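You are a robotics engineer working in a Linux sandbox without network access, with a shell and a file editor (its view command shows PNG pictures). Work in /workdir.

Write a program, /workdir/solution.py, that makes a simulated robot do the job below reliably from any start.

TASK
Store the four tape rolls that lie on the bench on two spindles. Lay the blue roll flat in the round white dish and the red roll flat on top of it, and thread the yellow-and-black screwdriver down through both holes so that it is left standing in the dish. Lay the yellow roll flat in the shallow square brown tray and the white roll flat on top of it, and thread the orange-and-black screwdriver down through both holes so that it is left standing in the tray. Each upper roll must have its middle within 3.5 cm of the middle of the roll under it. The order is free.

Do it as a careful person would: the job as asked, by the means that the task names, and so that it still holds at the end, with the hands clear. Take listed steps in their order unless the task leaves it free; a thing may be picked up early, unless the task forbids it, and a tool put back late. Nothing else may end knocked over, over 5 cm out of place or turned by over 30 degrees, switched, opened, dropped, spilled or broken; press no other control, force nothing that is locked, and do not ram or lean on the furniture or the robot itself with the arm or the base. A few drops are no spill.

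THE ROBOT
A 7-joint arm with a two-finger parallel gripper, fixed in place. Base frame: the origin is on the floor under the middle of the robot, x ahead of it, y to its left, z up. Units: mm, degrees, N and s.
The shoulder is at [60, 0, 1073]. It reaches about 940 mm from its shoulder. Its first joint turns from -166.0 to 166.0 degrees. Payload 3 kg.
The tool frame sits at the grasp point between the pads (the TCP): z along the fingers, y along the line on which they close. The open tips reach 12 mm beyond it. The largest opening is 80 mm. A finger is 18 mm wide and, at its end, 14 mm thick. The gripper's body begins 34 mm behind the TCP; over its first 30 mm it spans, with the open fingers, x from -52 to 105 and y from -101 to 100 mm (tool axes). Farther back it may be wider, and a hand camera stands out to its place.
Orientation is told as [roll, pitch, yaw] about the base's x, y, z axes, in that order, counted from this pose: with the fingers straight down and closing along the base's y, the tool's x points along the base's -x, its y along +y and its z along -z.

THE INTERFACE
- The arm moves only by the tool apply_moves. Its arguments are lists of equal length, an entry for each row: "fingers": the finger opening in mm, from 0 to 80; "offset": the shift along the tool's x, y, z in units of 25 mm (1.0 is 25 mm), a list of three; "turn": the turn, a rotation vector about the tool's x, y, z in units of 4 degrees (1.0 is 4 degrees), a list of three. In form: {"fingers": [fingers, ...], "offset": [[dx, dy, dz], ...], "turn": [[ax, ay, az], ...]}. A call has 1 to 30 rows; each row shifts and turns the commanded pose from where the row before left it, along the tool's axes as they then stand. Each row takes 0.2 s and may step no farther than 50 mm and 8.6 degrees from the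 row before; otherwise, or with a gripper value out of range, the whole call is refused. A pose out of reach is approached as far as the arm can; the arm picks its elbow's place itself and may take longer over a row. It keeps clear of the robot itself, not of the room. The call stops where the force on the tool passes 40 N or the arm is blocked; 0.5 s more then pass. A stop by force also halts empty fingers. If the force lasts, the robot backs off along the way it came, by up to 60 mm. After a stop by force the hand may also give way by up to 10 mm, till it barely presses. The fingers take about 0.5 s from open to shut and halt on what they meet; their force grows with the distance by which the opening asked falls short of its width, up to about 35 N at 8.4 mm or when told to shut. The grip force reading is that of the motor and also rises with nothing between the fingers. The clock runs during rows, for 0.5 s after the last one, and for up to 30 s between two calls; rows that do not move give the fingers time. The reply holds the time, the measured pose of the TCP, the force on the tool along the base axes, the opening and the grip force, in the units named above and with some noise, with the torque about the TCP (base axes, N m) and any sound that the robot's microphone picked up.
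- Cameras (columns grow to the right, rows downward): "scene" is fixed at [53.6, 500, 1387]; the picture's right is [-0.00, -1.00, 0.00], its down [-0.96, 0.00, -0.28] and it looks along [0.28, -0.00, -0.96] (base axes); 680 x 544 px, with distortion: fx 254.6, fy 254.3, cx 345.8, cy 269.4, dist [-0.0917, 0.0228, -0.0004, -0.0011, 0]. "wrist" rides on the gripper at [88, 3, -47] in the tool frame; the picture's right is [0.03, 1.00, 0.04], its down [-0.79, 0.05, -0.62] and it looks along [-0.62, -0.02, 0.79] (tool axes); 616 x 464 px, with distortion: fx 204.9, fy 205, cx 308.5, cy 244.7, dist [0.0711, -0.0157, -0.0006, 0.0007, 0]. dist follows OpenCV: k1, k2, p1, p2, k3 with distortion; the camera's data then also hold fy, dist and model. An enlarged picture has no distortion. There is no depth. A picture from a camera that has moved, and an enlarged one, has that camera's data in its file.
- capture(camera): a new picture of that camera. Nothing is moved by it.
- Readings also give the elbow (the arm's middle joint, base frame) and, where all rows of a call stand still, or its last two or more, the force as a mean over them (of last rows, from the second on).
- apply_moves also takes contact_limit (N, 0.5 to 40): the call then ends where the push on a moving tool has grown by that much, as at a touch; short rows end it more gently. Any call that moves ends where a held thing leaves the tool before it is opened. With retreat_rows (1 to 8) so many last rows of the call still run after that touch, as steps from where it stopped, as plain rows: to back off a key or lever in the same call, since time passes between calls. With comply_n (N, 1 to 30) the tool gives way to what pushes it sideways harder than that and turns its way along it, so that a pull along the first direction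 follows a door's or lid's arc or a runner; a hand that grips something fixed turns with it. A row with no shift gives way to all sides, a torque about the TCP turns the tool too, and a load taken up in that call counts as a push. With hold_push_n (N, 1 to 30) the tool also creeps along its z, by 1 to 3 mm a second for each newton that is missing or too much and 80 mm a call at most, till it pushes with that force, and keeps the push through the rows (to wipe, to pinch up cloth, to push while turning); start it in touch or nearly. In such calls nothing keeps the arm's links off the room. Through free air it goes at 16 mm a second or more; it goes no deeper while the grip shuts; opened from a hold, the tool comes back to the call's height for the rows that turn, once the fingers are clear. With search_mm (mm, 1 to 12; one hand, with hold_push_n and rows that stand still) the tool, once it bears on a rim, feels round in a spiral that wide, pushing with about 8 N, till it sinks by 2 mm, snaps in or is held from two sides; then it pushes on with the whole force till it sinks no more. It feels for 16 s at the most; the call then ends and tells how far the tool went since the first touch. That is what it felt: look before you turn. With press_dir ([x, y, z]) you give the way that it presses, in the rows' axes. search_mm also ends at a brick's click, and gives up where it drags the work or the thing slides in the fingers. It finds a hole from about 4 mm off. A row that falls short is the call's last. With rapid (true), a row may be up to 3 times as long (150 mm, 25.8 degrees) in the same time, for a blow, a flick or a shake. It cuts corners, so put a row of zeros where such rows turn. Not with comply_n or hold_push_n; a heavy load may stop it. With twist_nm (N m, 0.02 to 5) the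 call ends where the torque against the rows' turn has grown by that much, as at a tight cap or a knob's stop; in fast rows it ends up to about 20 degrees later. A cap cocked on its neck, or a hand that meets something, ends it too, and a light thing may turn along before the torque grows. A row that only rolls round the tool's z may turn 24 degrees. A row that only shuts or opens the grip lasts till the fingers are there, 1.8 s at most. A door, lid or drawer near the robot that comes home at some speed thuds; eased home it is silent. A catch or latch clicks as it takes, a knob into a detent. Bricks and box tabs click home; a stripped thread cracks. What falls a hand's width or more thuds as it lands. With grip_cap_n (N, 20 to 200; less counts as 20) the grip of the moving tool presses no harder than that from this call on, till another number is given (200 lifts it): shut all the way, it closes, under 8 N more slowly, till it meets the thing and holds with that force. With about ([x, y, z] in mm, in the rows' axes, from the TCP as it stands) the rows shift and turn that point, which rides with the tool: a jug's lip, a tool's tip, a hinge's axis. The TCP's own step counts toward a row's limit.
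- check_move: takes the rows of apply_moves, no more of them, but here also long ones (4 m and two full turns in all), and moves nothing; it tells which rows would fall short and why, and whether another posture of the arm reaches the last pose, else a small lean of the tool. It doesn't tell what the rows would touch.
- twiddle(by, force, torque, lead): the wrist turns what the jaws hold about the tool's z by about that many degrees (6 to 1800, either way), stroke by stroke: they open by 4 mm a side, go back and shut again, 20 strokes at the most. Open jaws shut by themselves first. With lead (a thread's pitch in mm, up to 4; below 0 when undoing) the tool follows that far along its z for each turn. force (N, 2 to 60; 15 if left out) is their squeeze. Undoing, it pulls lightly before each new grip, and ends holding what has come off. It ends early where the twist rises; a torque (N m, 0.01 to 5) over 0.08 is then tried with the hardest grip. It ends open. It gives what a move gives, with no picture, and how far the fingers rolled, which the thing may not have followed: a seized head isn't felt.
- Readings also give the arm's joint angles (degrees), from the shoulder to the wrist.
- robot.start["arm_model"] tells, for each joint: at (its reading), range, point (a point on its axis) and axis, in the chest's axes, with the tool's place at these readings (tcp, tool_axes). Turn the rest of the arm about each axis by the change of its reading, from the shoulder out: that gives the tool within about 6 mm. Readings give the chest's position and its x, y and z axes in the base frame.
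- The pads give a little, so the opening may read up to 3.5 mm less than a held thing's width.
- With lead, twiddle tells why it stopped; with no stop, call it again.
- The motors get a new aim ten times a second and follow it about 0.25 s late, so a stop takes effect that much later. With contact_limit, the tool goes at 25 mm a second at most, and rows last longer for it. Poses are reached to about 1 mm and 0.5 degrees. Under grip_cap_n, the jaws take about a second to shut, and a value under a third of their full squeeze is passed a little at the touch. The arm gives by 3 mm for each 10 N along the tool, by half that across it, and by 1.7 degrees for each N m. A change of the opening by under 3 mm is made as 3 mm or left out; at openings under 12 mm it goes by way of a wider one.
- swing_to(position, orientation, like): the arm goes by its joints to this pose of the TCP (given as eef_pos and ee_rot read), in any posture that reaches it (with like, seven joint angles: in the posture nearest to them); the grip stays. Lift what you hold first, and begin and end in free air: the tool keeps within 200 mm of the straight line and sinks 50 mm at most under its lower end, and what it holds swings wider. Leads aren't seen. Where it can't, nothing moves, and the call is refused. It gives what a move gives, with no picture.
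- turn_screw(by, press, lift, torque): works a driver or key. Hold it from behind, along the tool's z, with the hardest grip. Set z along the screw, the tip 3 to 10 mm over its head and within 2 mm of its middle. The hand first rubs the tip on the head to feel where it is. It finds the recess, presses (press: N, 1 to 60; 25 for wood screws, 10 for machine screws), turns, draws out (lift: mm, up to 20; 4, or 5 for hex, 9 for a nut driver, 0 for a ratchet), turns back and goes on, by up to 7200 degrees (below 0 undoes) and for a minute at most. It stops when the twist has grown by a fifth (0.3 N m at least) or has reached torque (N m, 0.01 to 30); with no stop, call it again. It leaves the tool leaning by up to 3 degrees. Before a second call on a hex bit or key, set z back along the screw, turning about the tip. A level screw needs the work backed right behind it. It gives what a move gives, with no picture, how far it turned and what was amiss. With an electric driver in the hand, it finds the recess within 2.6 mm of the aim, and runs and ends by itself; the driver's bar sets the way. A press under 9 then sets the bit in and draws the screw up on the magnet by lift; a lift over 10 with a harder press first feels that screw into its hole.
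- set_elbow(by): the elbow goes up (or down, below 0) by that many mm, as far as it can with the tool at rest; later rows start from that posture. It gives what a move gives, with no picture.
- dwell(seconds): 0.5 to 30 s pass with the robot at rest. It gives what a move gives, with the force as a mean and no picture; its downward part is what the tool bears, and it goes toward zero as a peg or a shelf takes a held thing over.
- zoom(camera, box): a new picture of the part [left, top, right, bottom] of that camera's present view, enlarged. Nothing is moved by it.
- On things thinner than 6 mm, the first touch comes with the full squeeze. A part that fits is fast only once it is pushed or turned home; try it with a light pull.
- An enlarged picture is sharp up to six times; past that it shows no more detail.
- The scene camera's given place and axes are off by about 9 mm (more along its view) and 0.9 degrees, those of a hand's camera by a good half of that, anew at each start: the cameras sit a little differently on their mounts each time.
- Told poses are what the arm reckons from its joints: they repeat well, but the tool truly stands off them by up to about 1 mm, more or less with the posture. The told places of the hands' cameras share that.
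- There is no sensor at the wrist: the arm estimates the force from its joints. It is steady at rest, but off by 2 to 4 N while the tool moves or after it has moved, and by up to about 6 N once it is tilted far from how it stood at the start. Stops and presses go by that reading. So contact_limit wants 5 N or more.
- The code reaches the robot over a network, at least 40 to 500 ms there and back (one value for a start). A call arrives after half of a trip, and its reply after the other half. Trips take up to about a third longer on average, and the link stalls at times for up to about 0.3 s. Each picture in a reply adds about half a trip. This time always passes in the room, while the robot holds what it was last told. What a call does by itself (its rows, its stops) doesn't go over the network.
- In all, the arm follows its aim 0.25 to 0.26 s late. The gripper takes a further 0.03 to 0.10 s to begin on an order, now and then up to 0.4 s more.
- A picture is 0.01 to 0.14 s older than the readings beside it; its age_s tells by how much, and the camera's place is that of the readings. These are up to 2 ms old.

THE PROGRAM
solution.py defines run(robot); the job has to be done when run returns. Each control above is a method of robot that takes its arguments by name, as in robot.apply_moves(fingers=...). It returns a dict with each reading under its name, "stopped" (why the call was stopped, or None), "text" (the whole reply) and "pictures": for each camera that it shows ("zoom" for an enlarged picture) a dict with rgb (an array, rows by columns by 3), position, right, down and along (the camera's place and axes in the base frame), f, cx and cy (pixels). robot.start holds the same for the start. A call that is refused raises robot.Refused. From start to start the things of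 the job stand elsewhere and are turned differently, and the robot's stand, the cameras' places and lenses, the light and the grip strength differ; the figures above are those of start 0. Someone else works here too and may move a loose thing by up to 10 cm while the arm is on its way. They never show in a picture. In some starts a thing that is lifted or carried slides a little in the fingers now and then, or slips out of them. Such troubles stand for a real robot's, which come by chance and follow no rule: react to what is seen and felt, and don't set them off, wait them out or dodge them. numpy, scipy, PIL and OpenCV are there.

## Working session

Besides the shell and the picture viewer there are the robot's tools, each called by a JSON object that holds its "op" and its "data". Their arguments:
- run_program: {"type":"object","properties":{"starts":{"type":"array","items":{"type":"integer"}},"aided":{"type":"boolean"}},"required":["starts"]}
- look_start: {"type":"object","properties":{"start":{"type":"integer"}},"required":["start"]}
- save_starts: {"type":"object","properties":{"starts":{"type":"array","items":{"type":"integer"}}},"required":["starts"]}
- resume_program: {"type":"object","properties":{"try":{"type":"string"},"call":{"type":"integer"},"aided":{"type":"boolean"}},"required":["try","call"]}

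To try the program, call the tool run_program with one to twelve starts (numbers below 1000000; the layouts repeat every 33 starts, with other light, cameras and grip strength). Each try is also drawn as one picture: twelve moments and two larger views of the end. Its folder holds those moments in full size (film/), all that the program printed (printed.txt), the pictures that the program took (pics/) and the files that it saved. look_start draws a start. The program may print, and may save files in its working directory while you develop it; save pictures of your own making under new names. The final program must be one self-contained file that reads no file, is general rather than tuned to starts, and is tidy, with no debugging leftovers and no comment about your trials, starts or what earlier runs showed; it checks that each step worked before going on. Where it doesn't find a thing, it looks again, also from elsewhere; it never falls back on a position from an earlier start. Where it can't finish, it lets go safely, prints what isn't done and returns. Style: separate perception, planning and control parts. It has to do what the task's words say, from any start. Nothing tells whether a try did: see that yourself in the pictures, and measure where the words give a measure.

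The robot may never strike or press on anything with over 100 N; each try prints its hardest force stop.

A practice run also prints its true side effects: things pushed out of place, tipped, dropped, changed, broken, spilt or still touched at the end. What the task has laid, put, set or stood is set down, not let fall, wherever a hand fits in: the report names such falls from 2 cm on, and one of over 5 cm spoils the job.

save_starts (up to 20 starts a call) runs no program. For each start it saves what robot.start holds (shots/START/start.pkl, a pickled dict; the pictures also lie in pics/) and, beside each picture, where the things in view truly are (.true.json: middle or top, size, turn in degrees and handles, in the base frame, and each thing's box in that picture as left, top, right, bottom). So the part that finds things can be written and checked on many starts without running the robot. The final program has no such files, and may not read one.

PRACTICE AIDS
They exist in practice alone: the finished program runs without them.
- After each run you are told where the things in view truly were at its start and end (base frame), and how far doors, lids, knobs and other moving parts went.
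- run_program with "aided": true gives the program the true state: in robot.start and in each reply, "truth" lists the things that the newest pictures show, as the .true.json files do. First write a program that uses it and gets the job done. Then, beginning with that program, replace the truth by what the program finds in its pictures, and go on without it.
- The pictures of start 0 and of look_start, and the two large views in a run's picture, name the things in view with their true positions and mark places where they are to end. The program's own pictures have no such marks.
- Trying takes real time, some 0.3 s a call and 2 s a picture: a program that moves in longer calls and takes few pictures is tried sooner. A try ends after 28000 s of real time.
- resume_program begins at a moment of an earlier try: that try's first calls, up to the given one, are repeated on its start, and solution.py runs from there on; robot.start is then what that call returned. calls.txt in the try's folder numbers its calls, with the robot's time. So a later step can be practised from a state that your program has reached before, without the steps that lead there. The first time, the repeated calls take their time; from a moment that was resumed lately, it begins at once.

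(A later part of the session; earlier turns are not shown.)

{"op": "run_program", "data": {"starts": [212,213,214,215,216,217,218,219,220,221,222,223]}}

```text
start 212: the program ran to its end; ended at 396 s after 182 calls; force stops 0; side effects: none; picture: runs/039_start212/film.png
truly, at the start (base frame, mm): parcel tape roll middle [598.0, 282.0, 847.0], turned -135.0 degrees; trinket dish middle [559.0, 454.0, 835.0], turned 35.0 degrees; parcel tape roll middle [712.0, 210.0, 847.0], turned -45.0 degrees; flat screwdriver middle [179.0, 689.0, 838.0], turned -125.0 degrees; trinket dish top [559.0, 454.0, 831.0], turned 35.0 degrees; parcel tape roll middle [228.0, 588.0, 847.0], turned 139.0 degrees; brown tray top [402.0, 542.0, 826.0], turned -118.0 degrees; parcel tape roll middle [739.0, 399.0, 847.0], turned 79.0 degrees; cross screwdriver middle [14.0, 789.0, 838.0], turned -121.0 degrees
truly, at the end (base frame, mm): parcel tape roll middle [558.0, 454.0, 871.0], turned -81.0 degrees; trinket dish middle [558.0, 454.0, 835.0], turned 35.0 degrees; parcel tape roll middle [559.0, 453.0, 919.0], turned -159.0 degrees; flat screwdriver middle [576.0, 461.0, 937.0], turned -159.0 degrees; parcel tape roll middle [402.0, 542.0, 851.0], turned 59.0 degrees; brown tray top [402.0, 542.0, 826.0], turned -118.0 degrees; parcel tape roll middle [402.0, 542.0, 899.0], turned 48.0 degrees; cross screwdriver middle [426.0, 520.0, 926.0], turned 147.0 degrees; order carton front flap middle [692.0, 518.0, 969.0], turned to 149.7 degrees (shut 0.0, open 170.0); tray middle [402.0, 542.0, 838.0], turned -118.0 degrees
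truly, parts that move: order carton front flap turns from 0 (shut) to 170 (open) degrees: 149.7 at the start, 149.7 to 149.7 on the way, 149.7 at the end; order carton left flap turns from 0 (shut) to 170 (open) degrees: 126.9 at the start, 126.9 to 126.9 on the way, 126.9 at the end; order carton right flap turns from 0 (shut) to 170 (open) degrees: 114 at the start, 114 to 114 on the way, 114 at the end; barcode scanner power switch turns from -10 (shut) to 10 (open) degrees: -10 at the start, -10 to -10 on the way, -10 at the end; postal scale tare button slides from 0 (shut) to 3 (open) mm: -0 at the start, -0 to -0 on the way, -0 at the end; postal scale power switch turns from -10 (shut) to 10 (open) degrees: -10 at the start, -10 to -10 on the way, -10 at the end; order carton back flap turns from 0 (shut) to 170 (open) degrees: 122.9 at the start, 122.9 to 122.9 on the way, 122.9 at the end
Both spindles are complete.

start 213: the program ran to its end; ended at 341 s after 158 calls; force stops 0; side effects: none; picture: runs/039_start213/film.png
truly, at the start (base frame, mm): parcel tape roll middle [548.0, 248.0, 837.0], turned 113.0 degrees; trinket dish middle [643.0, 364.0, 825.0], turned -6.0 degrees; parcel tape roll middle [675.0, 106.0, 837.0], turned 43.0 degrees; flat screwdriver middle [264.0, 667.0, 829.0], turned -139.0 degrees; trinket dish top [643.0, 364.0, 821.0], turned -6.0 degrees; parcel tape roll middle [344.0, 574.0, 837.0], turned -54.0 degrees; brown tray top [475.0, 488.0, 817.0], turned -151.0 degrees; parcel tape roll middle [772.0, 289.0, 837.0], turned 97.0 degrees; cross screwdriver middle [176.0, 766.0, 829.0], turned -158.0 degrees
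truly, at the end (base frame, mm): parcel tape roll middle [642.0, 364.0, 861.0], turned -154.0 degrees; trinket dish middle [643.0, 364.0, 825.0], turned -6.0 degrees; parcel tape roll middle [643.0, 364.0, 909.0], turned 162.0 degrees; flat screwdriver middle [661.0, 368.0, 928.0], turned -169.0 degrees; parcel tape roll middle [475.0, 488.0, 841.0], turned -24.0 degrees; brown tray top [475.0, 488.0, 817.0], turned -151.0 degrees; parcel tape roll middle [478.0, 485.0, 889.0], turned 121.0 degrees; cross screwdriver middle [500.0, 466.0, 918.0], turned 140.0 degrees; order carton front flap middle [818.0, 377.0, 967.0], turned to 138.6 degrees (shut 0.0, open 170.0); tray middle [475.0, 488.0, 828.0], turned -151.0 degrees
truly, parts that move: order carton front flap turns from 0 (shut) to 170 (open) degrees: 138.6 at the start, 138.6 to 138.6 on the way, 138.6 at the end; order carton left flap turns from 0 (shut) to 170 (open) degrees: 158.3 at the start, 158.3 to 158.3 on the way, 158.3 at the end; order carton right flap turns from 0 (shut) to 170 (open) degrees: 132.3 at the start, 132.3 to 132.3 on the way, 132.3 at the end; barcode scanner power switch turns from -10 (shut) to 10 (open) degrees: -10 at the start, -10 to -10 on the way, -10 at the end; postal scale tare button slides from 0 (shut) to 3 (open) mm: -0 at the start, -0 to -0 on the way, -0 at the end; postal scale power switch turns from -10 (shut) to 10 (open) degrees: -10 at the start, -10 to -10 on the way, -10 at the end; order carton back flap turns from 0 (shut) to 170 (open) degrees: 114.2 at the start, 114.2 to 114.2 on the way, 114.2 at the end
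Both spindles are complete.

start 214: the program ran to its end; ended at 379 s after 178 calls; force stops 0; side effects: none; picture: runs/039_start214/film.png
truly, at the start (base frame, mm): parcel tape roll middle [582.0, 299.0, 853.0], turned -122.0 degrees; trinket dish middle [541.0, 474.0, 841.0], turned 48.0 degrees; parcel tape roll middle [756.0, 187.0, 853.0], turned -117.0 degrees; flat screwdriver middle [165.0, 692.0, 844.0], turned -126.0 degrees; trinket dish top [541.0, 474.0, 837.0], turned 48.0 degrees; parcel tape roll middle [214.0, 571.0, 853.0], turned -36.0 degrees; brown tray top [384.0, 538.0, 832.0], turned -128.0 degrees; parcel tape roll middle [693.0, 375.0, 853.0], turned -168.0 degrees; cross screwdriver middle [16.0, 746.0, 844.0], turned -174.0 degrees; tray middle [384.0, 538.0, 844.0], turned -128.0 degrees; order carton left flap middle [608.0, 669.0, 977.0], turned to 141.0 degrees (shut 0.0, open 170.0); earphones box middle [536.0, 642.0, 846.0], turned -23.0 degrees; order carton front flap middle [710.0, 494.0, 973.0], turned to 154.3 degrees (shut 0.0, open 170.0); bike lamp box middle [426.0, 732.0, 851.0], turned -24.0 degrees
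truly, at the end (base frame, mm): parcel tape roll middle [539.0, 473.0, 877.0], turned -106.0 degrees; trinket dish middle [541.0, 473.0, 841.0], turned 48.0 degrees; parcel tape roll middle [538.0, 472.0, 925.0], turned -13.0 degrees; flat screwdriver middle [544.0, 452.0, 942.0], turned 118.0 degrees; parcel tape roll middle [384.0, 539.0, 857.0], turned -123.0 degrees; parcel tape roll middle [385.0, 537.0, 905.0], turned -169.0 degrees; cross screwdriver middle [418.0, 515.0, 932.0], turned 138.0 degrees; tray middle [384.0, 539.0, 844.0], turned -128.0 degrees; order carton front flap middle [710.0, 494.0, 973.0], turned to 154.3 degrees (shut 0.0, open 170.0); order carton left flap middle [608.0, 669.0, 977.0], turned to 141.0 degrees (shut 0.0, open 170.0)
truly, parts that move: order carton left flap turns from 0 (shut) to 170 (open) degrees: 141 at the start, 141 to 141 on the way, 141 at the end; order carton front flap turns from 0 (shut) to 170 (open) degrees: 154.3 at the start, 154.3 to 154.3 on the way, 154.3 at the end; order carton right flap turns from 0 (shut) to 170 (open) degrees: 123.5 at the start, 123.5 to 123.5 on the way, 123.5 at the end; barcode scanner power switch turns from -10 (shut) to 10 (open) degrees: -10 at the start, -10 to -10 on the way, -10 at the end; postal scale tare button slides from 0 (shut) to 3 (open) mm: -0 at the start, -0 to -0 on the way, -0 at the end; postal scale power switch turns from -10 (shut) to 10 (open) degrees: -10 at the start, -10 to -10 on the way, -10 at the end; order carton back flap turns from 0 (shut) to 170 (open) degrees: 114.8 at the start, 114.8 to 114.8 on the way, 114.8 at the end
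Setback: the orange screwdriver has slipped out of the fingers.
Both spindles are complete.

start 215: the program ran to its end; ended at 397 s after 185 calls; force stops 0; side effects: none; picture: runs/039_start215/film.png
truly, at the start (base frame, mm): parcel tape roll middle [609.0, 315.0, 847.0], turned 37.0 degrees; trinket dish middle [579.0, 501.0, 835.0], turned -124.0 degrees; parcel tape roll middle [781.0, 233.0, 847.0], turned 1.0 degrees; flat screwdriver middle [188.0, 757.0, 839.0], turned -137.0 degrees; trinket dish top [579.0, 501.0, 831.0], turned -124.0 degrees; parcel tape roll middle [206.0, 662.0, 847.0], turned -43.0 degrees; brown tray top [385.0, 556.0, 826.0], turned 50.0 degrees; parcel tape roll middle [738.0, 450.0, 847.0], turned -130.0 degrees; cross screwdriver middle [89.0, 864.0, 838.0], turned -173.0 degrees; tray middle [385.0, 556.0, 838.0], turned 50.0 degrees; earphones box middle [480.0, 675.0, 841.0], turned -54.0 degrees; order carton left flap middle [693.0, 623.0, 953.0], turned to 168.4 degrees (shut 0.0, open 170.0); bike lamp box middle [486.0, 778.0, 846.0], turned -7.0 degrees
truly, at the end (base frame, mm): parcel tape roll middle [578.0, 502.0, 871.0], turned -91.0 degrees; trinket dish middle [579.0, 501.0, 835.0], turned -124.0 degrees; parcel tape roll middle [578.0, 501.0, 919.0], turned -175.0 degrees; flat screwdriver middle [597.0, 498.0, 938.0], turned 171.0 degrees; parcel tape roll middle [385.0, 557.0, 851.0], turned -39.0 degrees; parcel tape roll middle [387.0, 557.0, 899.0], turned -99.0 degrees; cross screwdriver middle [419.0, 552.0, 926.0], turned 170.0 degrees; tray middle [385.0, 556.0, 838.0], turned 50.0 degrees
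truly, parts that move: order carton left flap turns from 0 (shut) to 170 (open) degrees: 168.4 at the start, 168.4 to 168.4 on the way, 168.4 at the end; postal scale tare button slides from 0 (shut) to 3 (open) mm: -0 at the start, -0 to -0 on the way, -0 at the end; barcode scanner power switch turns from -10 (shut) to 10 (open) degrees: -10 at the start, -10 to -10 on the way, -10 at the end; postal scale power switch turns from -10 (shut) to 10 (open) degrees: -10 at the start, -10 to -10 on the way, -10 at the end; order carton back flap turns from 0 (shut) to 170 (open) degrees: 141.8 at the start, 141.8 to 141.8 on the way, 141.8 at the end; order carton front flap turns from 0 (shut) to 170 (open) degrees: 135.7 at the start, 135.7 to 135.7 on the way, 135.7 at the end
Setback: the yellow roll has slipped out of the fingers.
Both spindles are complete.

start 216: the program ran to its end; ended at 349 s after 171 calls; force stops 0; side effects: none; picture: runs/039_start216/film.png
truly, at the start (base frame, mm): 
truly, at the end (base frame, mm): parcel tape roll middle [679.0, 337.0, 873.0], turned 80.0 degrees; trinket dish middle [681.0, 337.0, 837.0], turned 56.0 degrees; parcel tape roll middle [679.0, 335.0, 921.0], turned -87.0 degrees; flat screwdriver middle [666.0, 318.0, 938.0], turned 68.0 degrees; parcel tape roll middle [535.0, 443.0, 853.0], turned -27.0 degrees; parcel tape roll middle [536.0, 445.0, 901.0], turned -152.0 degrees; cross screwdriver middle [554.0, 420.0, 930.0], turned 129.0 degrees; tray middle [535.0, 442.0, 840.0], turned -28.0 degrees; order carton left flap middle [784.0, 457.0, 982.0], turned to 120.6 degrees (shut 0.0, open 170.0)
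truly, parts that move: order carton front flap turns from 0 (shut) to 170 (open) degrees: 162.9 at the start, 162.9 to 162.9 on the way, 162.9 at the end; order carton left flap turns from 0 (shut) to 170 (open) degrees: 120.6 at the start, 120.6 to 120.6 on the way, 120.6 at the end; order carton back flap turns from 0 (shut) to 170 (open) degrees: 139.6 at the start, 139.6 to 139.6 on the way, 139.6 at the end; postal scale tare button slides from 0 (shut) to 3 (open) mm: -0 at the start, -0 to -0 on the way, -0 at the end; barcode scanner power switch turns from -10 (shut) to 10 (open) degrees: -10 at the start, -10 to -10 on the way, -10 at the end; postal scale power switch turns from -10 (shut) to 10 (open) degrees: -10 at the start, -10 to -10 on the way, -10 at the end; label printer print button slides from 0 (shut) to 3 (open) mm: -0 at the start, -0 to -0 on the way, -0 at the end
Both spindles are complete.

start 217: the program ran to its end; ended at 355 s after 172 calls; force stops 0; side effects: none; picture: runs/039_start217/film.png
truly, at the start (base frame, mm): parcel tape roll middle [664.0, 208.0, 853.0], turned 8.0 degrees; trinket dish middle [596.0, 384.0, 841.0], turned 6.0 degrees; parcel tape roll middle [720.0, 52.0, 853.0], turned -23.0 degrees; flat screwdriver middle [299.0, 694.0, 845.0], turned -136.0 degrees; trinket dish top [596.0, 384.0, 837.0], turned 6.0 degrees; parcel tape roll middle [375.0, 601.0, 853.0], turned 121.0 degrees; brown tray top [475.0, 490.0, 833.0], turned -134.0 degrees; parcel tape roll middle [819.0, 313.0, 853.0], turned 149.0 degrees; cross screwdriver middle [235.0, 858.0, 845.0], turned 133.0 degrees
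truly, at the end (base frame, mm): parcel tape roll middle [595.0, 384.0, 877.0], turned 50.0 degrees; trinket dish middle [596.0, 384.0, 841.0], turned 5.0 degrees; parcel tape roll middle [596.0, 384.0, 925.0], turned 36.0 degrees; flat screwdriver middle [609.0, 370.0, 944.0], turned 130.0 degrees; parcel tape roll middle [475.0, 491.0, 857.0], turned 65.0 degrees; brown tray top [475.0, 490.0, 833.0], turned -134.0 degrees; parcel tape roll middle [475.0, 491.0, 905.0], turned 155.0 degrees; cross screwdriver middle [504.0, 485.0, 934.0], turned 170.0 degrees; tray middle [475.0, 490.0, 844.0], turned -134.0 degrees
truly, parts that move: order carton right flap turns from 0 (shut) to 170 (open) degrees: 141 at the start, 141 to 141 on the way, 141 at the end; order carton front flap turns from 0 (shut) to 170 (open) degrees: 141 at the start, 141 to 141 on the way, 141 at the end; barcode scanner power switch turns from -10 (shut) to 10 (open) degrees: -10 at the start, -10 to -10 on the way, -10 at the end; postal scale tare button slides from 0 (shut) to 3 (open) mm: -0 at the start, -0 to -0 on the way, -0 at the end; postal scale power switch turns from -10 (shut) to 10 (open) degrees: -10 at the start, -10 to -10 on the way, -10 at the end
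Both spindles are complete.

start 218: the program ran to its end; ended at 371 s after 196 calls; force stops 0; side effects: none; picture: runs/039_start218/film.png
truly, at the start (base frame, mm): parcel tape roll middle [648.0, 168.0, 847.0], turned 32.0 degrees; trinket dish middle [615.0, 374.0, 835.0], turned -79.0 degrees; parcel tape roll middle [793.0, 52.0, 847.0], turned -130.0 degrees; flat screwdriver middle [222.0, 625.0, 839.0], turned -132.0 degrees; trinket dish top [615.0, 374.0, 831.0], turned -79.0 degrees; parcel tape roll middle [299.0, 558.0, 847.0], turned -141.0 degrees; brown tray top [467.0, 478.0, 826.0], turned -142.0 degrees; parcel tape roll middle [757.0, 254.0, 847.0], turned -85.0 degrees; cross screwdriver middle [187.0, 806.0, 838.0], turned 148.0 degrees
truly, at the end (base frame, mm): parcel tape roll middle [614.0, 374.0, 871.0], turned 31.0 degrees; trinket dish middle [615.0, 374.0, 835.0], turned -79.0 degrees; parcel tape roll middle [614.0, 374.0, 919.0], turned -127.0 degrees; flat screwdriver middle [630.0, 352.0, 936.0], turned 133.0 degrees; parcel tape roll middle [468.0, 479.0, 851.0], turned -157.0 degrees; brown tray top [467.0, 478.0, 826.0], turned -142.0 degrees; parcel tape roll middle [468.0, 479.0, 899.0], turned -84.0 degrees; cross screwdriver middle [492.0, 459.0, 926.0], turned 137.0 degrees; tray middle [467.0, 478.0, 838.0], turned -142.0 degrees
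truly, parts that move: order carton front flap turns from 0 (shut) to 170 (open) degrees: 138.1 at the start, 138.1 to 138.1 on the way, 138.1 at the end; postal scale tare button slides from 0 (shut) to 3 (open) mm: -0 at the start, -0 to -0 on the way, -0 at the end; postal scale power switch turns from -10 (shut) to 10 (open) degrees: -10 at the start, -10 to -10 on the way, -10 at the end; barcode scanner power switch turns from -10 (shut) to 10 (open) degrees: -10 at the start, -10 to -10 on the way, -10 at the end; order carton right flap turns from 0 (shut) to 170 (open) degrees: 133.7 at the start, 133.7 to 133.7 on the way, 133.7 at the end; order carton left flap turns from 0 (shut) to 170 (open) degrees: 125 at the start, 125 to 125 on the way, 125 at the end; label printer print button slides from 0 (shut) to 3 (open) mm: -0 at the start, -0 to -0 on the way, -0 at the end
Setback: the yellow screwdriver has slipped out of the fingers.
Setback: the yellow screwdriver has slid in the fingers.
Setback: the orange screwdriver has slipped out of the fingers.
Both spindles are complete.

start 219: the program ran to its end; ended at 390 s after 158 calls; force stops 0; side effects: none; picture: runs/039_start219/film.png
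truly, at the start (base frame, mm): parcel tape roll middle [615.0, 148.0, 840.0], turned 29.0 degrees; trinket dish middle [628.0, 348.0, 828.0], turned 46.0 degrees; parcel tape roll middle [755.0, 32.0, 840.0], turned 43.0 degrees; flat screwdriver middle [289.0, 633.0, 832.0], turned -157.0 degrees; trinket dish top [628.0, 348.0, 824.0], turned 46.0 degrees; parcel tape roll middle [304.0, 536.0, 840.0], turned -49.0 degrees; brown tray top [487.0, 457.0, 819.0], turned -160.0 degrees; parcel tape roll middle [834.0, 286.0, 840.0], turned 59.0 degrees; cross screwdriver middle [181.0, 752.0, 831.0], turned 139.0 degrees; tray middle [487.0, 457.0, 831.0], turned -160.0 degrees; postal scale tare button middle [454.0, 704.0, 846.0], slid to -0.0 (shut 0.0, open 3.0); postal scale power switch middle [329.0, 812.0, 847.0], turned to -10.0 degrees (shut -10.0, open 10.0); bike lamp box middle [555.0, 634.0, 839.0], turned -45.0 degrees
truly, at the end (base frame, mm): parcel tape roll middle [627.0, 347.0, 864.0], turned 102.0 degrees; trinket dish middle [628.0, 348.0, 828.0], turned 46.0 degrees; parcel tape roll middle [627.0, 348.0, 912.0], turned -44.0 degrees; flat screwdriver middle [646.0, 347.0, 930.0], turned 173.0 degrees; parcel tape roll middle [487.0, 457.0, 844.0], turned 10.0 degrees; brown tray top [487.0, 457.0, 819.0], turned -160.0 degrees; parcel tape roll middle [487.0, 457.0, 892.0], turned 55.0 degrees; cross screwdriver middle [507.0, 434.0, 921.0], turned 132.0 degrees
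truly, parts that move: postal scale tare button slides from 0 (shut) to 3 (open) mm: -0 at the start, -0 to -0 on the way, -0 at the end; postal scale power switch turns from -10 (shut) to 10 (open) degrees: -10 at the start, -10 to -10 on the way, -10 at the end; order carton left flap turns from 0 (shut) to 170 (open) degrees: 139.5 at the start, 139.5 to 139.5 on the way, 139.5 at the end; order carton front flap turns from 0 (shut) to 170 (open) degrees: 115 at the start, 115 to 115 on the way, 115 at the end; barcode scanner power switch turns from -10 (shut) to 10 (open) degrees: -10 at the start, -10 to -10 on the way, -10 at the end; order carton back flap turns from 0 (shut) to 170 (open) degrees: 119.7 at the start, 119.7 to 119.7 on the way, 119.7 at the end
Both spindles are complete.

start 220: the program ran to its end; ended at 315 s after 159 calls; force stops 0; side effects: none; picture: runs/039_start220/film.png
truly, at the start (base frame, mm): parcel tape roll middle [657.0, 324.0, 843.0], turned 144.0 degrees; trinket dish middle [602.0, 452.0, 831.0], turned -124.0 degrees; parcel tape roll middle [724.0, 186.0, 843.0], turned 8.0 degrees; flat screwdriver middle [233.0, 743.0, 835.0], turned -141.0 degrees; trinket dish top [602.0, 452.0, 827.0], turned -124.0 degrees; parcel tape roll middle [276.0, 598.0, 843.0], turned 79.0 degrees; brown tray top [442.0, 549.0, 823.0], turned 56.0 degrees; parcel tape roll middle [776.0, 407.0, 843.0], turned -117.0 degrees; cross screwdriver middle [89.0, 828.0, 835.0], turned 143.0 degrees
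truly, at the end (base frame, mm): parcel tape roll middle [601.0, 452.0, 867.0], turned 122.0 degrees; trinket dish middle [602.0, 453.0, 831.0], turned -124.0 degrees; parcel tape roll middle [602.0, 452.0, 915.0], turned -117.0 degrees; flat screwdriver middle [620.0, 458.0, 934.0], turned -167.0 degrees; parcel tape roll middle [441.0, 549.0, 847.0], turned 88.0 degrees; brown tray top [442.0, 550.0, 823.0], turned 56.0 degrees; parcel tape roll middle [441.0, 549.0, 895.0], turned -116.0 degrees; cross screwdriver middle [471.0, 548.0, 922.0], turned -178.0 degrees; order carton front flap middle [745.0, 513.0, 978.0], turned to 128.7 degrees (shut 0.0, open 170.0)
truly, parts that move: order carton front flap turns from 0 (shut) to 170 (open) degrees: 128.7 at the start, 128.7 to 128.7 on the way, 128.7 at the end; order carton right flap turns from 0 (shut) to 170 (open) degrees: 166.9 at the start, 166.9 to 166.9 on the way, 166.9 at the end; order carton left flap turns from 0 (shut) to 170 (open) degrees: 162.5 at the start, 162.5 to 162.5 on the way, 162.5 at the end; postal scale tare button slides from 0 (shut) to 3 (open) mm: -0 at the start, -0 to -0 on the way, -0 at the end; postal scale power switch turns from -10 (shut) to 10 (open) degrees: -10 at the start, -10 to -10 on the way, -10 at the end; barcode scanner power switch turns from -10 (shut) to 10 (open) degrees: -10 at the start, -10 to -10 on the way, -10 at the end; order carton back flap turns from 0 (shut) to 170 (open) degrees: 150.2 at the start, 150.2 to 150.2 on the way, 150.2 at the end
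Both spindles are complete.

start 221: the program ran to its end; ended at 335 s after 158 calls; force stops 0; side effects: none; picture: runs/039_start221/film.png
truly, at the start (base frame, mm): parcel tape roll middle [657.0, 178.0, 849.0], turned 14.0 degrees; trinket dish middle [619.0, 380.0, 837.0], turned -87.0 degrees; parcel tape roll middle [833.0, 57.0, 849.0], turned -145.0 degrees; flat screwdriver middle [291.0, 675.0, 841.0], turned -121.0 degrees; trinket dish top [619.0, 380.0, 833.0], turned -87.0 degrees; parcel tape roll middle [333.0, 568.0, 849.0], turned 106.0 degrees; brown tray top [493.0, 496.0, 829.0], turned -126.0 degrees; parcel tape roll middle [788.0, 259.0, 849.0], turned -43.0 degrees; cross screwdriver middle [168.0, 791.0, 841.0], turned 123.0 degrees
truly, at the end (base frame, mm): parcel tape roll middle [618.0, 381.0, 873.0], turned 34.0 degrees; trinket dish middle [618.0, 380.0, 837.0], turned -87.0 degrees; parcel tape roll middle [617.0, 380.0, 921.0], turned -107.0 degrees; flat screwdriver middle [631.0, 367.0, 940.0], turned 141.0 degrees; parcel tape roll middle [492.0, 496.0, 853.0], turned 92.0 degrees; brown tray top [493.0, 496.0, 829.0], turned -126.0 degrees; parcel tape roll middle [493.0, 497.0, 901.0], turned -42.0 degrees; cross screwdriver middle [517.0, 475.0, 928.0], turned 138.0 degrees; tray middle [493.0, 496.0, 840.0], turned -126.0 degrees
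truly, parts that move: order carton front flap turns from 0 (shut) to 170 (open) degrees: 153.5 at the start, 153.5 to 153.5 on the way, 153.5 at the end; order carton right flap turns from 0 (shut) to 170 (open) degrees: 113.4 at the start, 113.4 to 113.4 on the way, 113.4 at the end; barcode scanner power switch turns from -10 (shut) to 10 (open) degrees: -10 at the start, -10 to -10 on the way, -10 at the end; postal scale tare button slides from 0 (shut) to 3 (open) mm: -0 at the start, -0 to -0 on the way, -0 at the end; postal scale power switch turns from -10 (shut) to 10 (open) degrees: -10 at the start, -10 to -10 on the way, -10 at the end; order carton back flap turns from 0 (shut) to 170 (open) degrees: 143 at the start, 143 to 143 on the way, 143 at the end
Both spindles are complete.

start 222: the program ran to its end; ended at 368 s after 160 calls; force stops 0; side effects: none; picture: runs/039_start222/film.png
truly, at the start (base frame, mm): parcel tape roll middle [510.0, 333.0, 842.0], turned 87.0 degrees; trinket dish middle [546.0, 493.0, 830.0], turned 157.0 degrees; parcel tape roll middle [630.0, 271.0, 842.0], turned -149.0 degrees; flat screwdriver middle [162.0, 700.0, 833.0], turned -124.0 degrees; trinket dish top [546.0, 493.0, 826.0], turned 157.0 degrees; parcel tape roll middle [238.0, 633.0, 842.0], turned -47.0 degrees; brown tray top [375.0, 540.0, 821.0], turned -141.0 degrees; parcel tape roll middle [694.0, 375.0, 842.0], turned -150.0 degrees; cross screwdriver middle [14.0, 844.0, 833.0], turned 139.0 degrees; tray middle [375.0, 540.0, 833.0], turned -141.0 degrees; bike lamp box middle [388.0, 738.0, 840.0], turned -58.0 degrees; postal scale tare button middle [289.0, 822.0, 847.0], slid to -0.0 (shut 0.0, open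 3.0)
truly, at the end (base frame, mm): parcel tape roll middle [545.0, 493.0, 866.0], turned 130.0 degrees; trinket dish middle [546.0, 493.0, 830.0], turned 157.0 degrees; parcel tape roll middle [544.0, 493.0, 914.0], turned -109.0 degrees; flat screwdriver middle [561.0, 501.0, 931.0], turned -161.0 degrees; trinket dish top [546.0, 493.0, 826.0], turned 157.0 degrees; parcel tape roll middle [373.0, 541.0, 846.0], turned -17.0 degrees; brown tray top [375.0, 540.0, 821.0], turned -141.0 degrees; parcel tape roll middle [374.0, 541.0, 894.0], turned -119.0 degrees; cross screwdriver middle [403.0, 536.0, 922.0], turned 171.0 degrees; order carton front flap middle [735.0, 513.0, 976.0], turned to 128.7 degrees (shut 0.0, open 170.0)
truly, parts that move: postal scale tare button slides from 0 (shut) to 3 (open) mm: -0 at the start, -0 to -0 on the way, -0 at the end; order carton front flap turns from 0 (shut) to 170 (open) degrees: 128.7 at the start, 128.7 to 128.7 on the way, 128.7 at the end; order carton left flap turns from 0 (shut) to 170 (open) degrees: 140.5 at the start, 140.5 to 140.5 on the way, 140.5 at the end; barcode scanner power switch turns from -10 (shut) to 10 (open) degrees: -10 at the start, -10 to -10 on the way, -10 at the end; postal scale power switch turns from -10 (shut) to 10 (open) degrees: -10 at the start, -10 to -10 on the way, -10 at the end; order carton right flap turns from 0 (shut) to 170 (open) degrees: 150.8 at the start, 150.8 to 150.8 on the way, 150.8 at the end; order carton back flap turns from 0 (shut) to 170 (open) degrees: 136 at the start, 136 to 136 on the way, 136 at the end
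Both spindles are complete.

start 223: the program ran to its end; ended at 356 s after 159 calls; force stops 0; side effects: none; picture: runs/039_start223/film.png
truly, at the start (base frame, mm): parcel tape roll middle [551.0, 277.0, 837.0], turned -48.0 degrees; trinket dish middle [549.0, 495.0, 825.0], turned 73.0 degrees; parcel tape roll middle [696.0, 208.0, 837.0], turned 22.0 degrees; flat screwdriver middle [141.0, 695.0, 828.0], turned -145.0 degrees; trinket dish top [549.0, 495.0, 821.0], turned 73.0 degrees; parcel tape roll middle [182.0, 596.0, 837.0], turned -41.0 degrees; brown tray top [336.0, 549.0, 816.0], turned 64.0 degrees; parcel tape roll middle [726.0, 433.0, 837.0], turned -30.0 degrees; cross screwdriver middle [63.0, 804.0, 828.0], turned 99.0 degrees
truly, at the end (base frame, mm): parcel tape roll middle [551.0, 498.0, 861.0], turned 17.0 degrees; trinket dish middle [549.0, 496.0, 825.0], turned 73.0 degrees; parcel tape roll middle [553.0, 498.0, 909.0], turned -149.0 degrees; flat screwdriver middle [570.0, 507.0, 926.0], turned -159.0 degrees; parcel tape roll middle [335.0, 550.0, 841.0], turned -46.0 degrees; parcel tape roll middle [337.0, 549.0, 889.0], turned -26.0 degrees; cross screwdriver middle [366.0, 544.0, 918.0], turned 171.0 degrees; order carton front flap middle [667.0, 570.0, 961.0], turned to 147.7 degrees (shut 0.0, open 170.0); tray middle [336.0, 549.0, 828.0], turned 64.0 degrees
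truly, parts that move: order carton front flap turns from 0 (shut) to 170 (open) degrees: 147.7 at the start, 147.7 to 147.7 on the way, 147.7 at the end; order carton right flap turns from 0 (shut) to 170 (open) degrees: 156.5 at the start, 156.5 to 156.5 on the way, 156.5 at the end; order carton left flap turns from 0 (shut) to 170 (open) degrees: 115.8 at the start, 115.8 to 115.8 on the way, 115.8 at the end; barcode scanner power switch turns from -10 (shut) to 10 (open) degrees: -10 at the start, -10 to -10 on the way, -10 at the end; postal scale tare button slides from 0 (shut) to 3 (open) mm: -0 at the start, -0 to -0 on the way, -0 at the end; order carton back flap turns from 0 (shut) to 170 (open) degrees: 135.3 at the start, 135.3 to 135.3 on the way, 135.3 at the end; postal scale power switch turns from -10 (shut) to 10 (open) degrees: -10 at the start, -10 to -10 on the way, -10 at the end
Both spindles are complete.
```

```bash
cd /workdir && cmp solution.py /tmp/solution_039.py && echo same && wc -l solution.py && ls runs | tail -15 && ls runs/039_start218
```

```text
same
1865 solution.py
038_start36
038_start49
038_start70
039_start212
039_start213
039_start214
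039_start215
039_start216
039_start217
039_start218
039_start219
039_start220
039_start221
039_start222
039_start223
calls.txt
film
film.png
pics
printed.txt
solution.py
```

View /workdir/runs/039_start218/film.png

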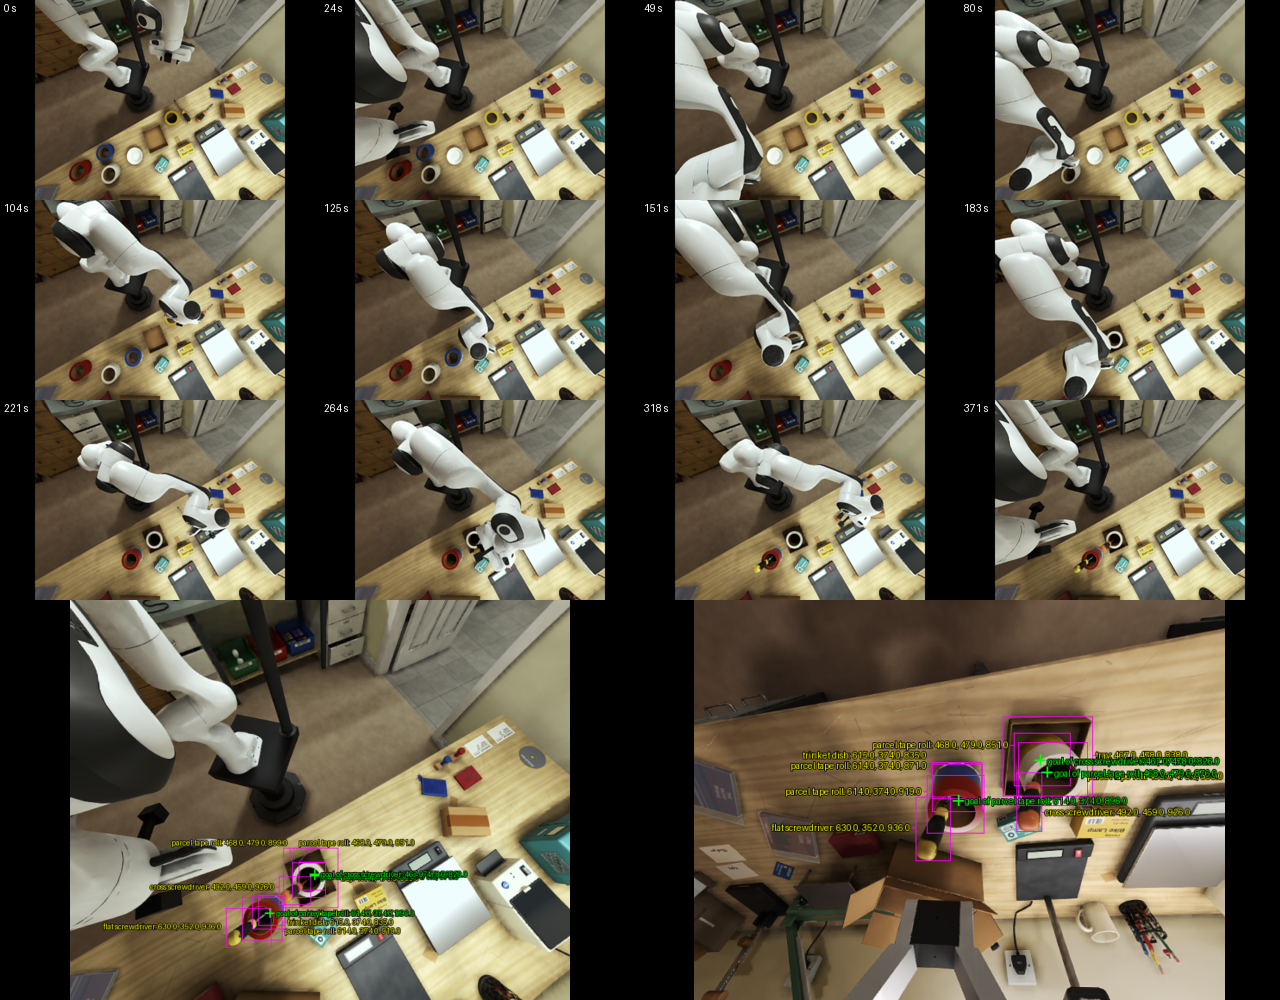

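```bash
cd /workdir && cat runs/039_start218/printed.txt; sed -n 1,120p solution.py
```

```text
Setback: the yellow screwdriver has slipped out of the fingers.
Setback: the yellow screwdriver has slid in the fingers.
Setback: the orange screwdriver has slipped out of the fingers.
Both spindles are complete.
"""Stack four tape rolls in pairs and stand a screwdriver through each pair.

Parts, in order: the things and their geometry, perception, planning, control, the job.
Lengths are in mm and angles in degrees; positions are in the robot's base frame.
"""
from collections import Counter, namedtuple
from contextlib import suppress
from copy import copy
from functools import partial
from itertools import product

import cv2
import numpy as np
from scipy.optimize import least_squares
from scipy.spatial import cKDTree
from scipy.spatial.transform import Rotation
from scipy.stats import gmean

# ======================================================================================
# The things and their geometry
# ======================================================================================

Spindle = namedtuple("Spindle", "holder lower upper driver")
DISH, TRAY = "white dish", "brown tray"
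SPINDLES = (Spindle(DISH, "blue roll", "red roll", "yellow screwdriver"),
            Spindle(TRAY, "yellow roll", "white roll", "orange screwdriver"))
ROLLS = tuple(name for s in SPINDLES for name in (s.lower, s.upper))
DRIVERS = tuple(s.driver for s in SPINDLES)
THINGS = ROLLS + (DISH, TRAY) + DRIVERS
ROUND_THINGS = ROLLS + (DISH,)
SPINDLE_OF = {name: s for s in SPINDLES for name in s}
BELOW = {name: under for s in SPINDLES for under, name in zip(s, s[1:])}

ROLL_RADIUS, ROLL_HEIGHT, BORE_RADIUS, WALL_MIDDLE = 52.0, 48.0, 36.5, 43.5
CORE_RADIUS = 38.2                              # of the card core's upper edge
DISH_RADIUS, DISH_HEIGHT = 54.5, 24.0
TRAY_HALF, TRAY_HEIGHT, TRAY_WALL = np.array([79.7, 69.7]), 30.0, 2.6
SEAT_HEIGHT = {DISH: DISH_HEIGHT, TRAY: 3.5, **dict.fromkeys(ROLLS, ROLL_HEIGHT)}   # of a roll laid on it
FLOOR_HEIGHT = {DISH: 8.0, TRAY: 3.5}           # where the screwdriver's tip comes to stand
DRIVER_LENGTH = dict(zip(DRIVERS, (214.0, 204.0)))
HANDLE_LENGTH = dict(zip(DRIVERS, (107.0, 99.0)))
HANDLE_RADIUS, COLLAR_RADIUS, SHAFT_RADIUS = 16.0, 13.5, 3.0
HANDLE_PROFILE = ((0.0, 6.0), (0.04, 12.5), (0.13, 16.5), (0.5, 16.7), (0.77, 13.3), (0.92, 13.3), (1.0, 10.0))
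BLACK_BAND = (0.17, 0.763)                      # like the profile, in shares of the handle's length
CAPS = ((0.15, 17.5), (0.89, 13.0))             # middles and radii of the handle's coloured ends

UP = np.array([0.0, 0.0, 1.0])
FINGERS_DOWN = np.diag([-1.0, 1.0, -1.0])


class Setback(Exception):
    """A step has not gone as planned; the job looks again and goes on from what it finds."""


class OutOfReach(Setback):
    """The planner has found no pose or path for a step."""


class Frame:
    """A rigid placement.

    Rolls, dish and tray have their origin in the middle of the underside and z up;
    a screwdriver has it at the butt, with x towards the tip.
    """

    def __init__(self, origin, axes=None):
        self.origin = np.array(origin, float)
        self.axes = np.eye(3) if axes is None else np.array(axes, float)

    def __matmul__(self, other):
        return Frame(self.place(other.origin), self.axes @ other.axes)

    def place(self, points):
        return np.asarray(points, float) @ self.axes.T + self.origin

    def local(self, points):
        return (np.asarray(points, float) - self.origin) @ self.axes

    def inverse(self):
        return Frame(-self.origin @ self.axes, self.axes.T)

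    def tilt(self):
        return float(np.degrees(np.arccos(np.clip(self.axes[2, 2], -1, 1))))


def kind_of(name):
    return ROLLS if name in ROLLS else DRIVERS


def turn(vector):
    """Rotation matrix of a rotation vector."""
    return Rotation.from_rotvec(vector, degrees=True).as_matrix()


def lying(name, place, yaw=0.0):
    """The frame of a thing that lies on a level surface at `place`."""
    frame = Frame(place, turn(yaw * UP))
    return frame @ Frame(HANDLE_RADIUS * UP, turn([0, 2.1, 0])) if name in DRIVERS else frame


def heading(angle):
    """Level unit vector(s) at that angle from the x axis."""
    angle = np.radians(angle)
    return np.stack([np.cos(angle), np.sin(angle), np.zeros_like(angle)], -1)


def bearing(vector):
    return float(np.degrees(np.arctan2(vector[1], vector[0])))


def dip(direction):
    """How far a unit vector points under the horizon."""
    return float(np.degrees(np.arcsin(np.clip(-direction[2], -1, 1))))


def wrap(angle, middle=0.0):
    """The same angle within half a turn of `middle`."""
    return (angle - middle + 180.0) % 360.0 - 180.0 + middle
```

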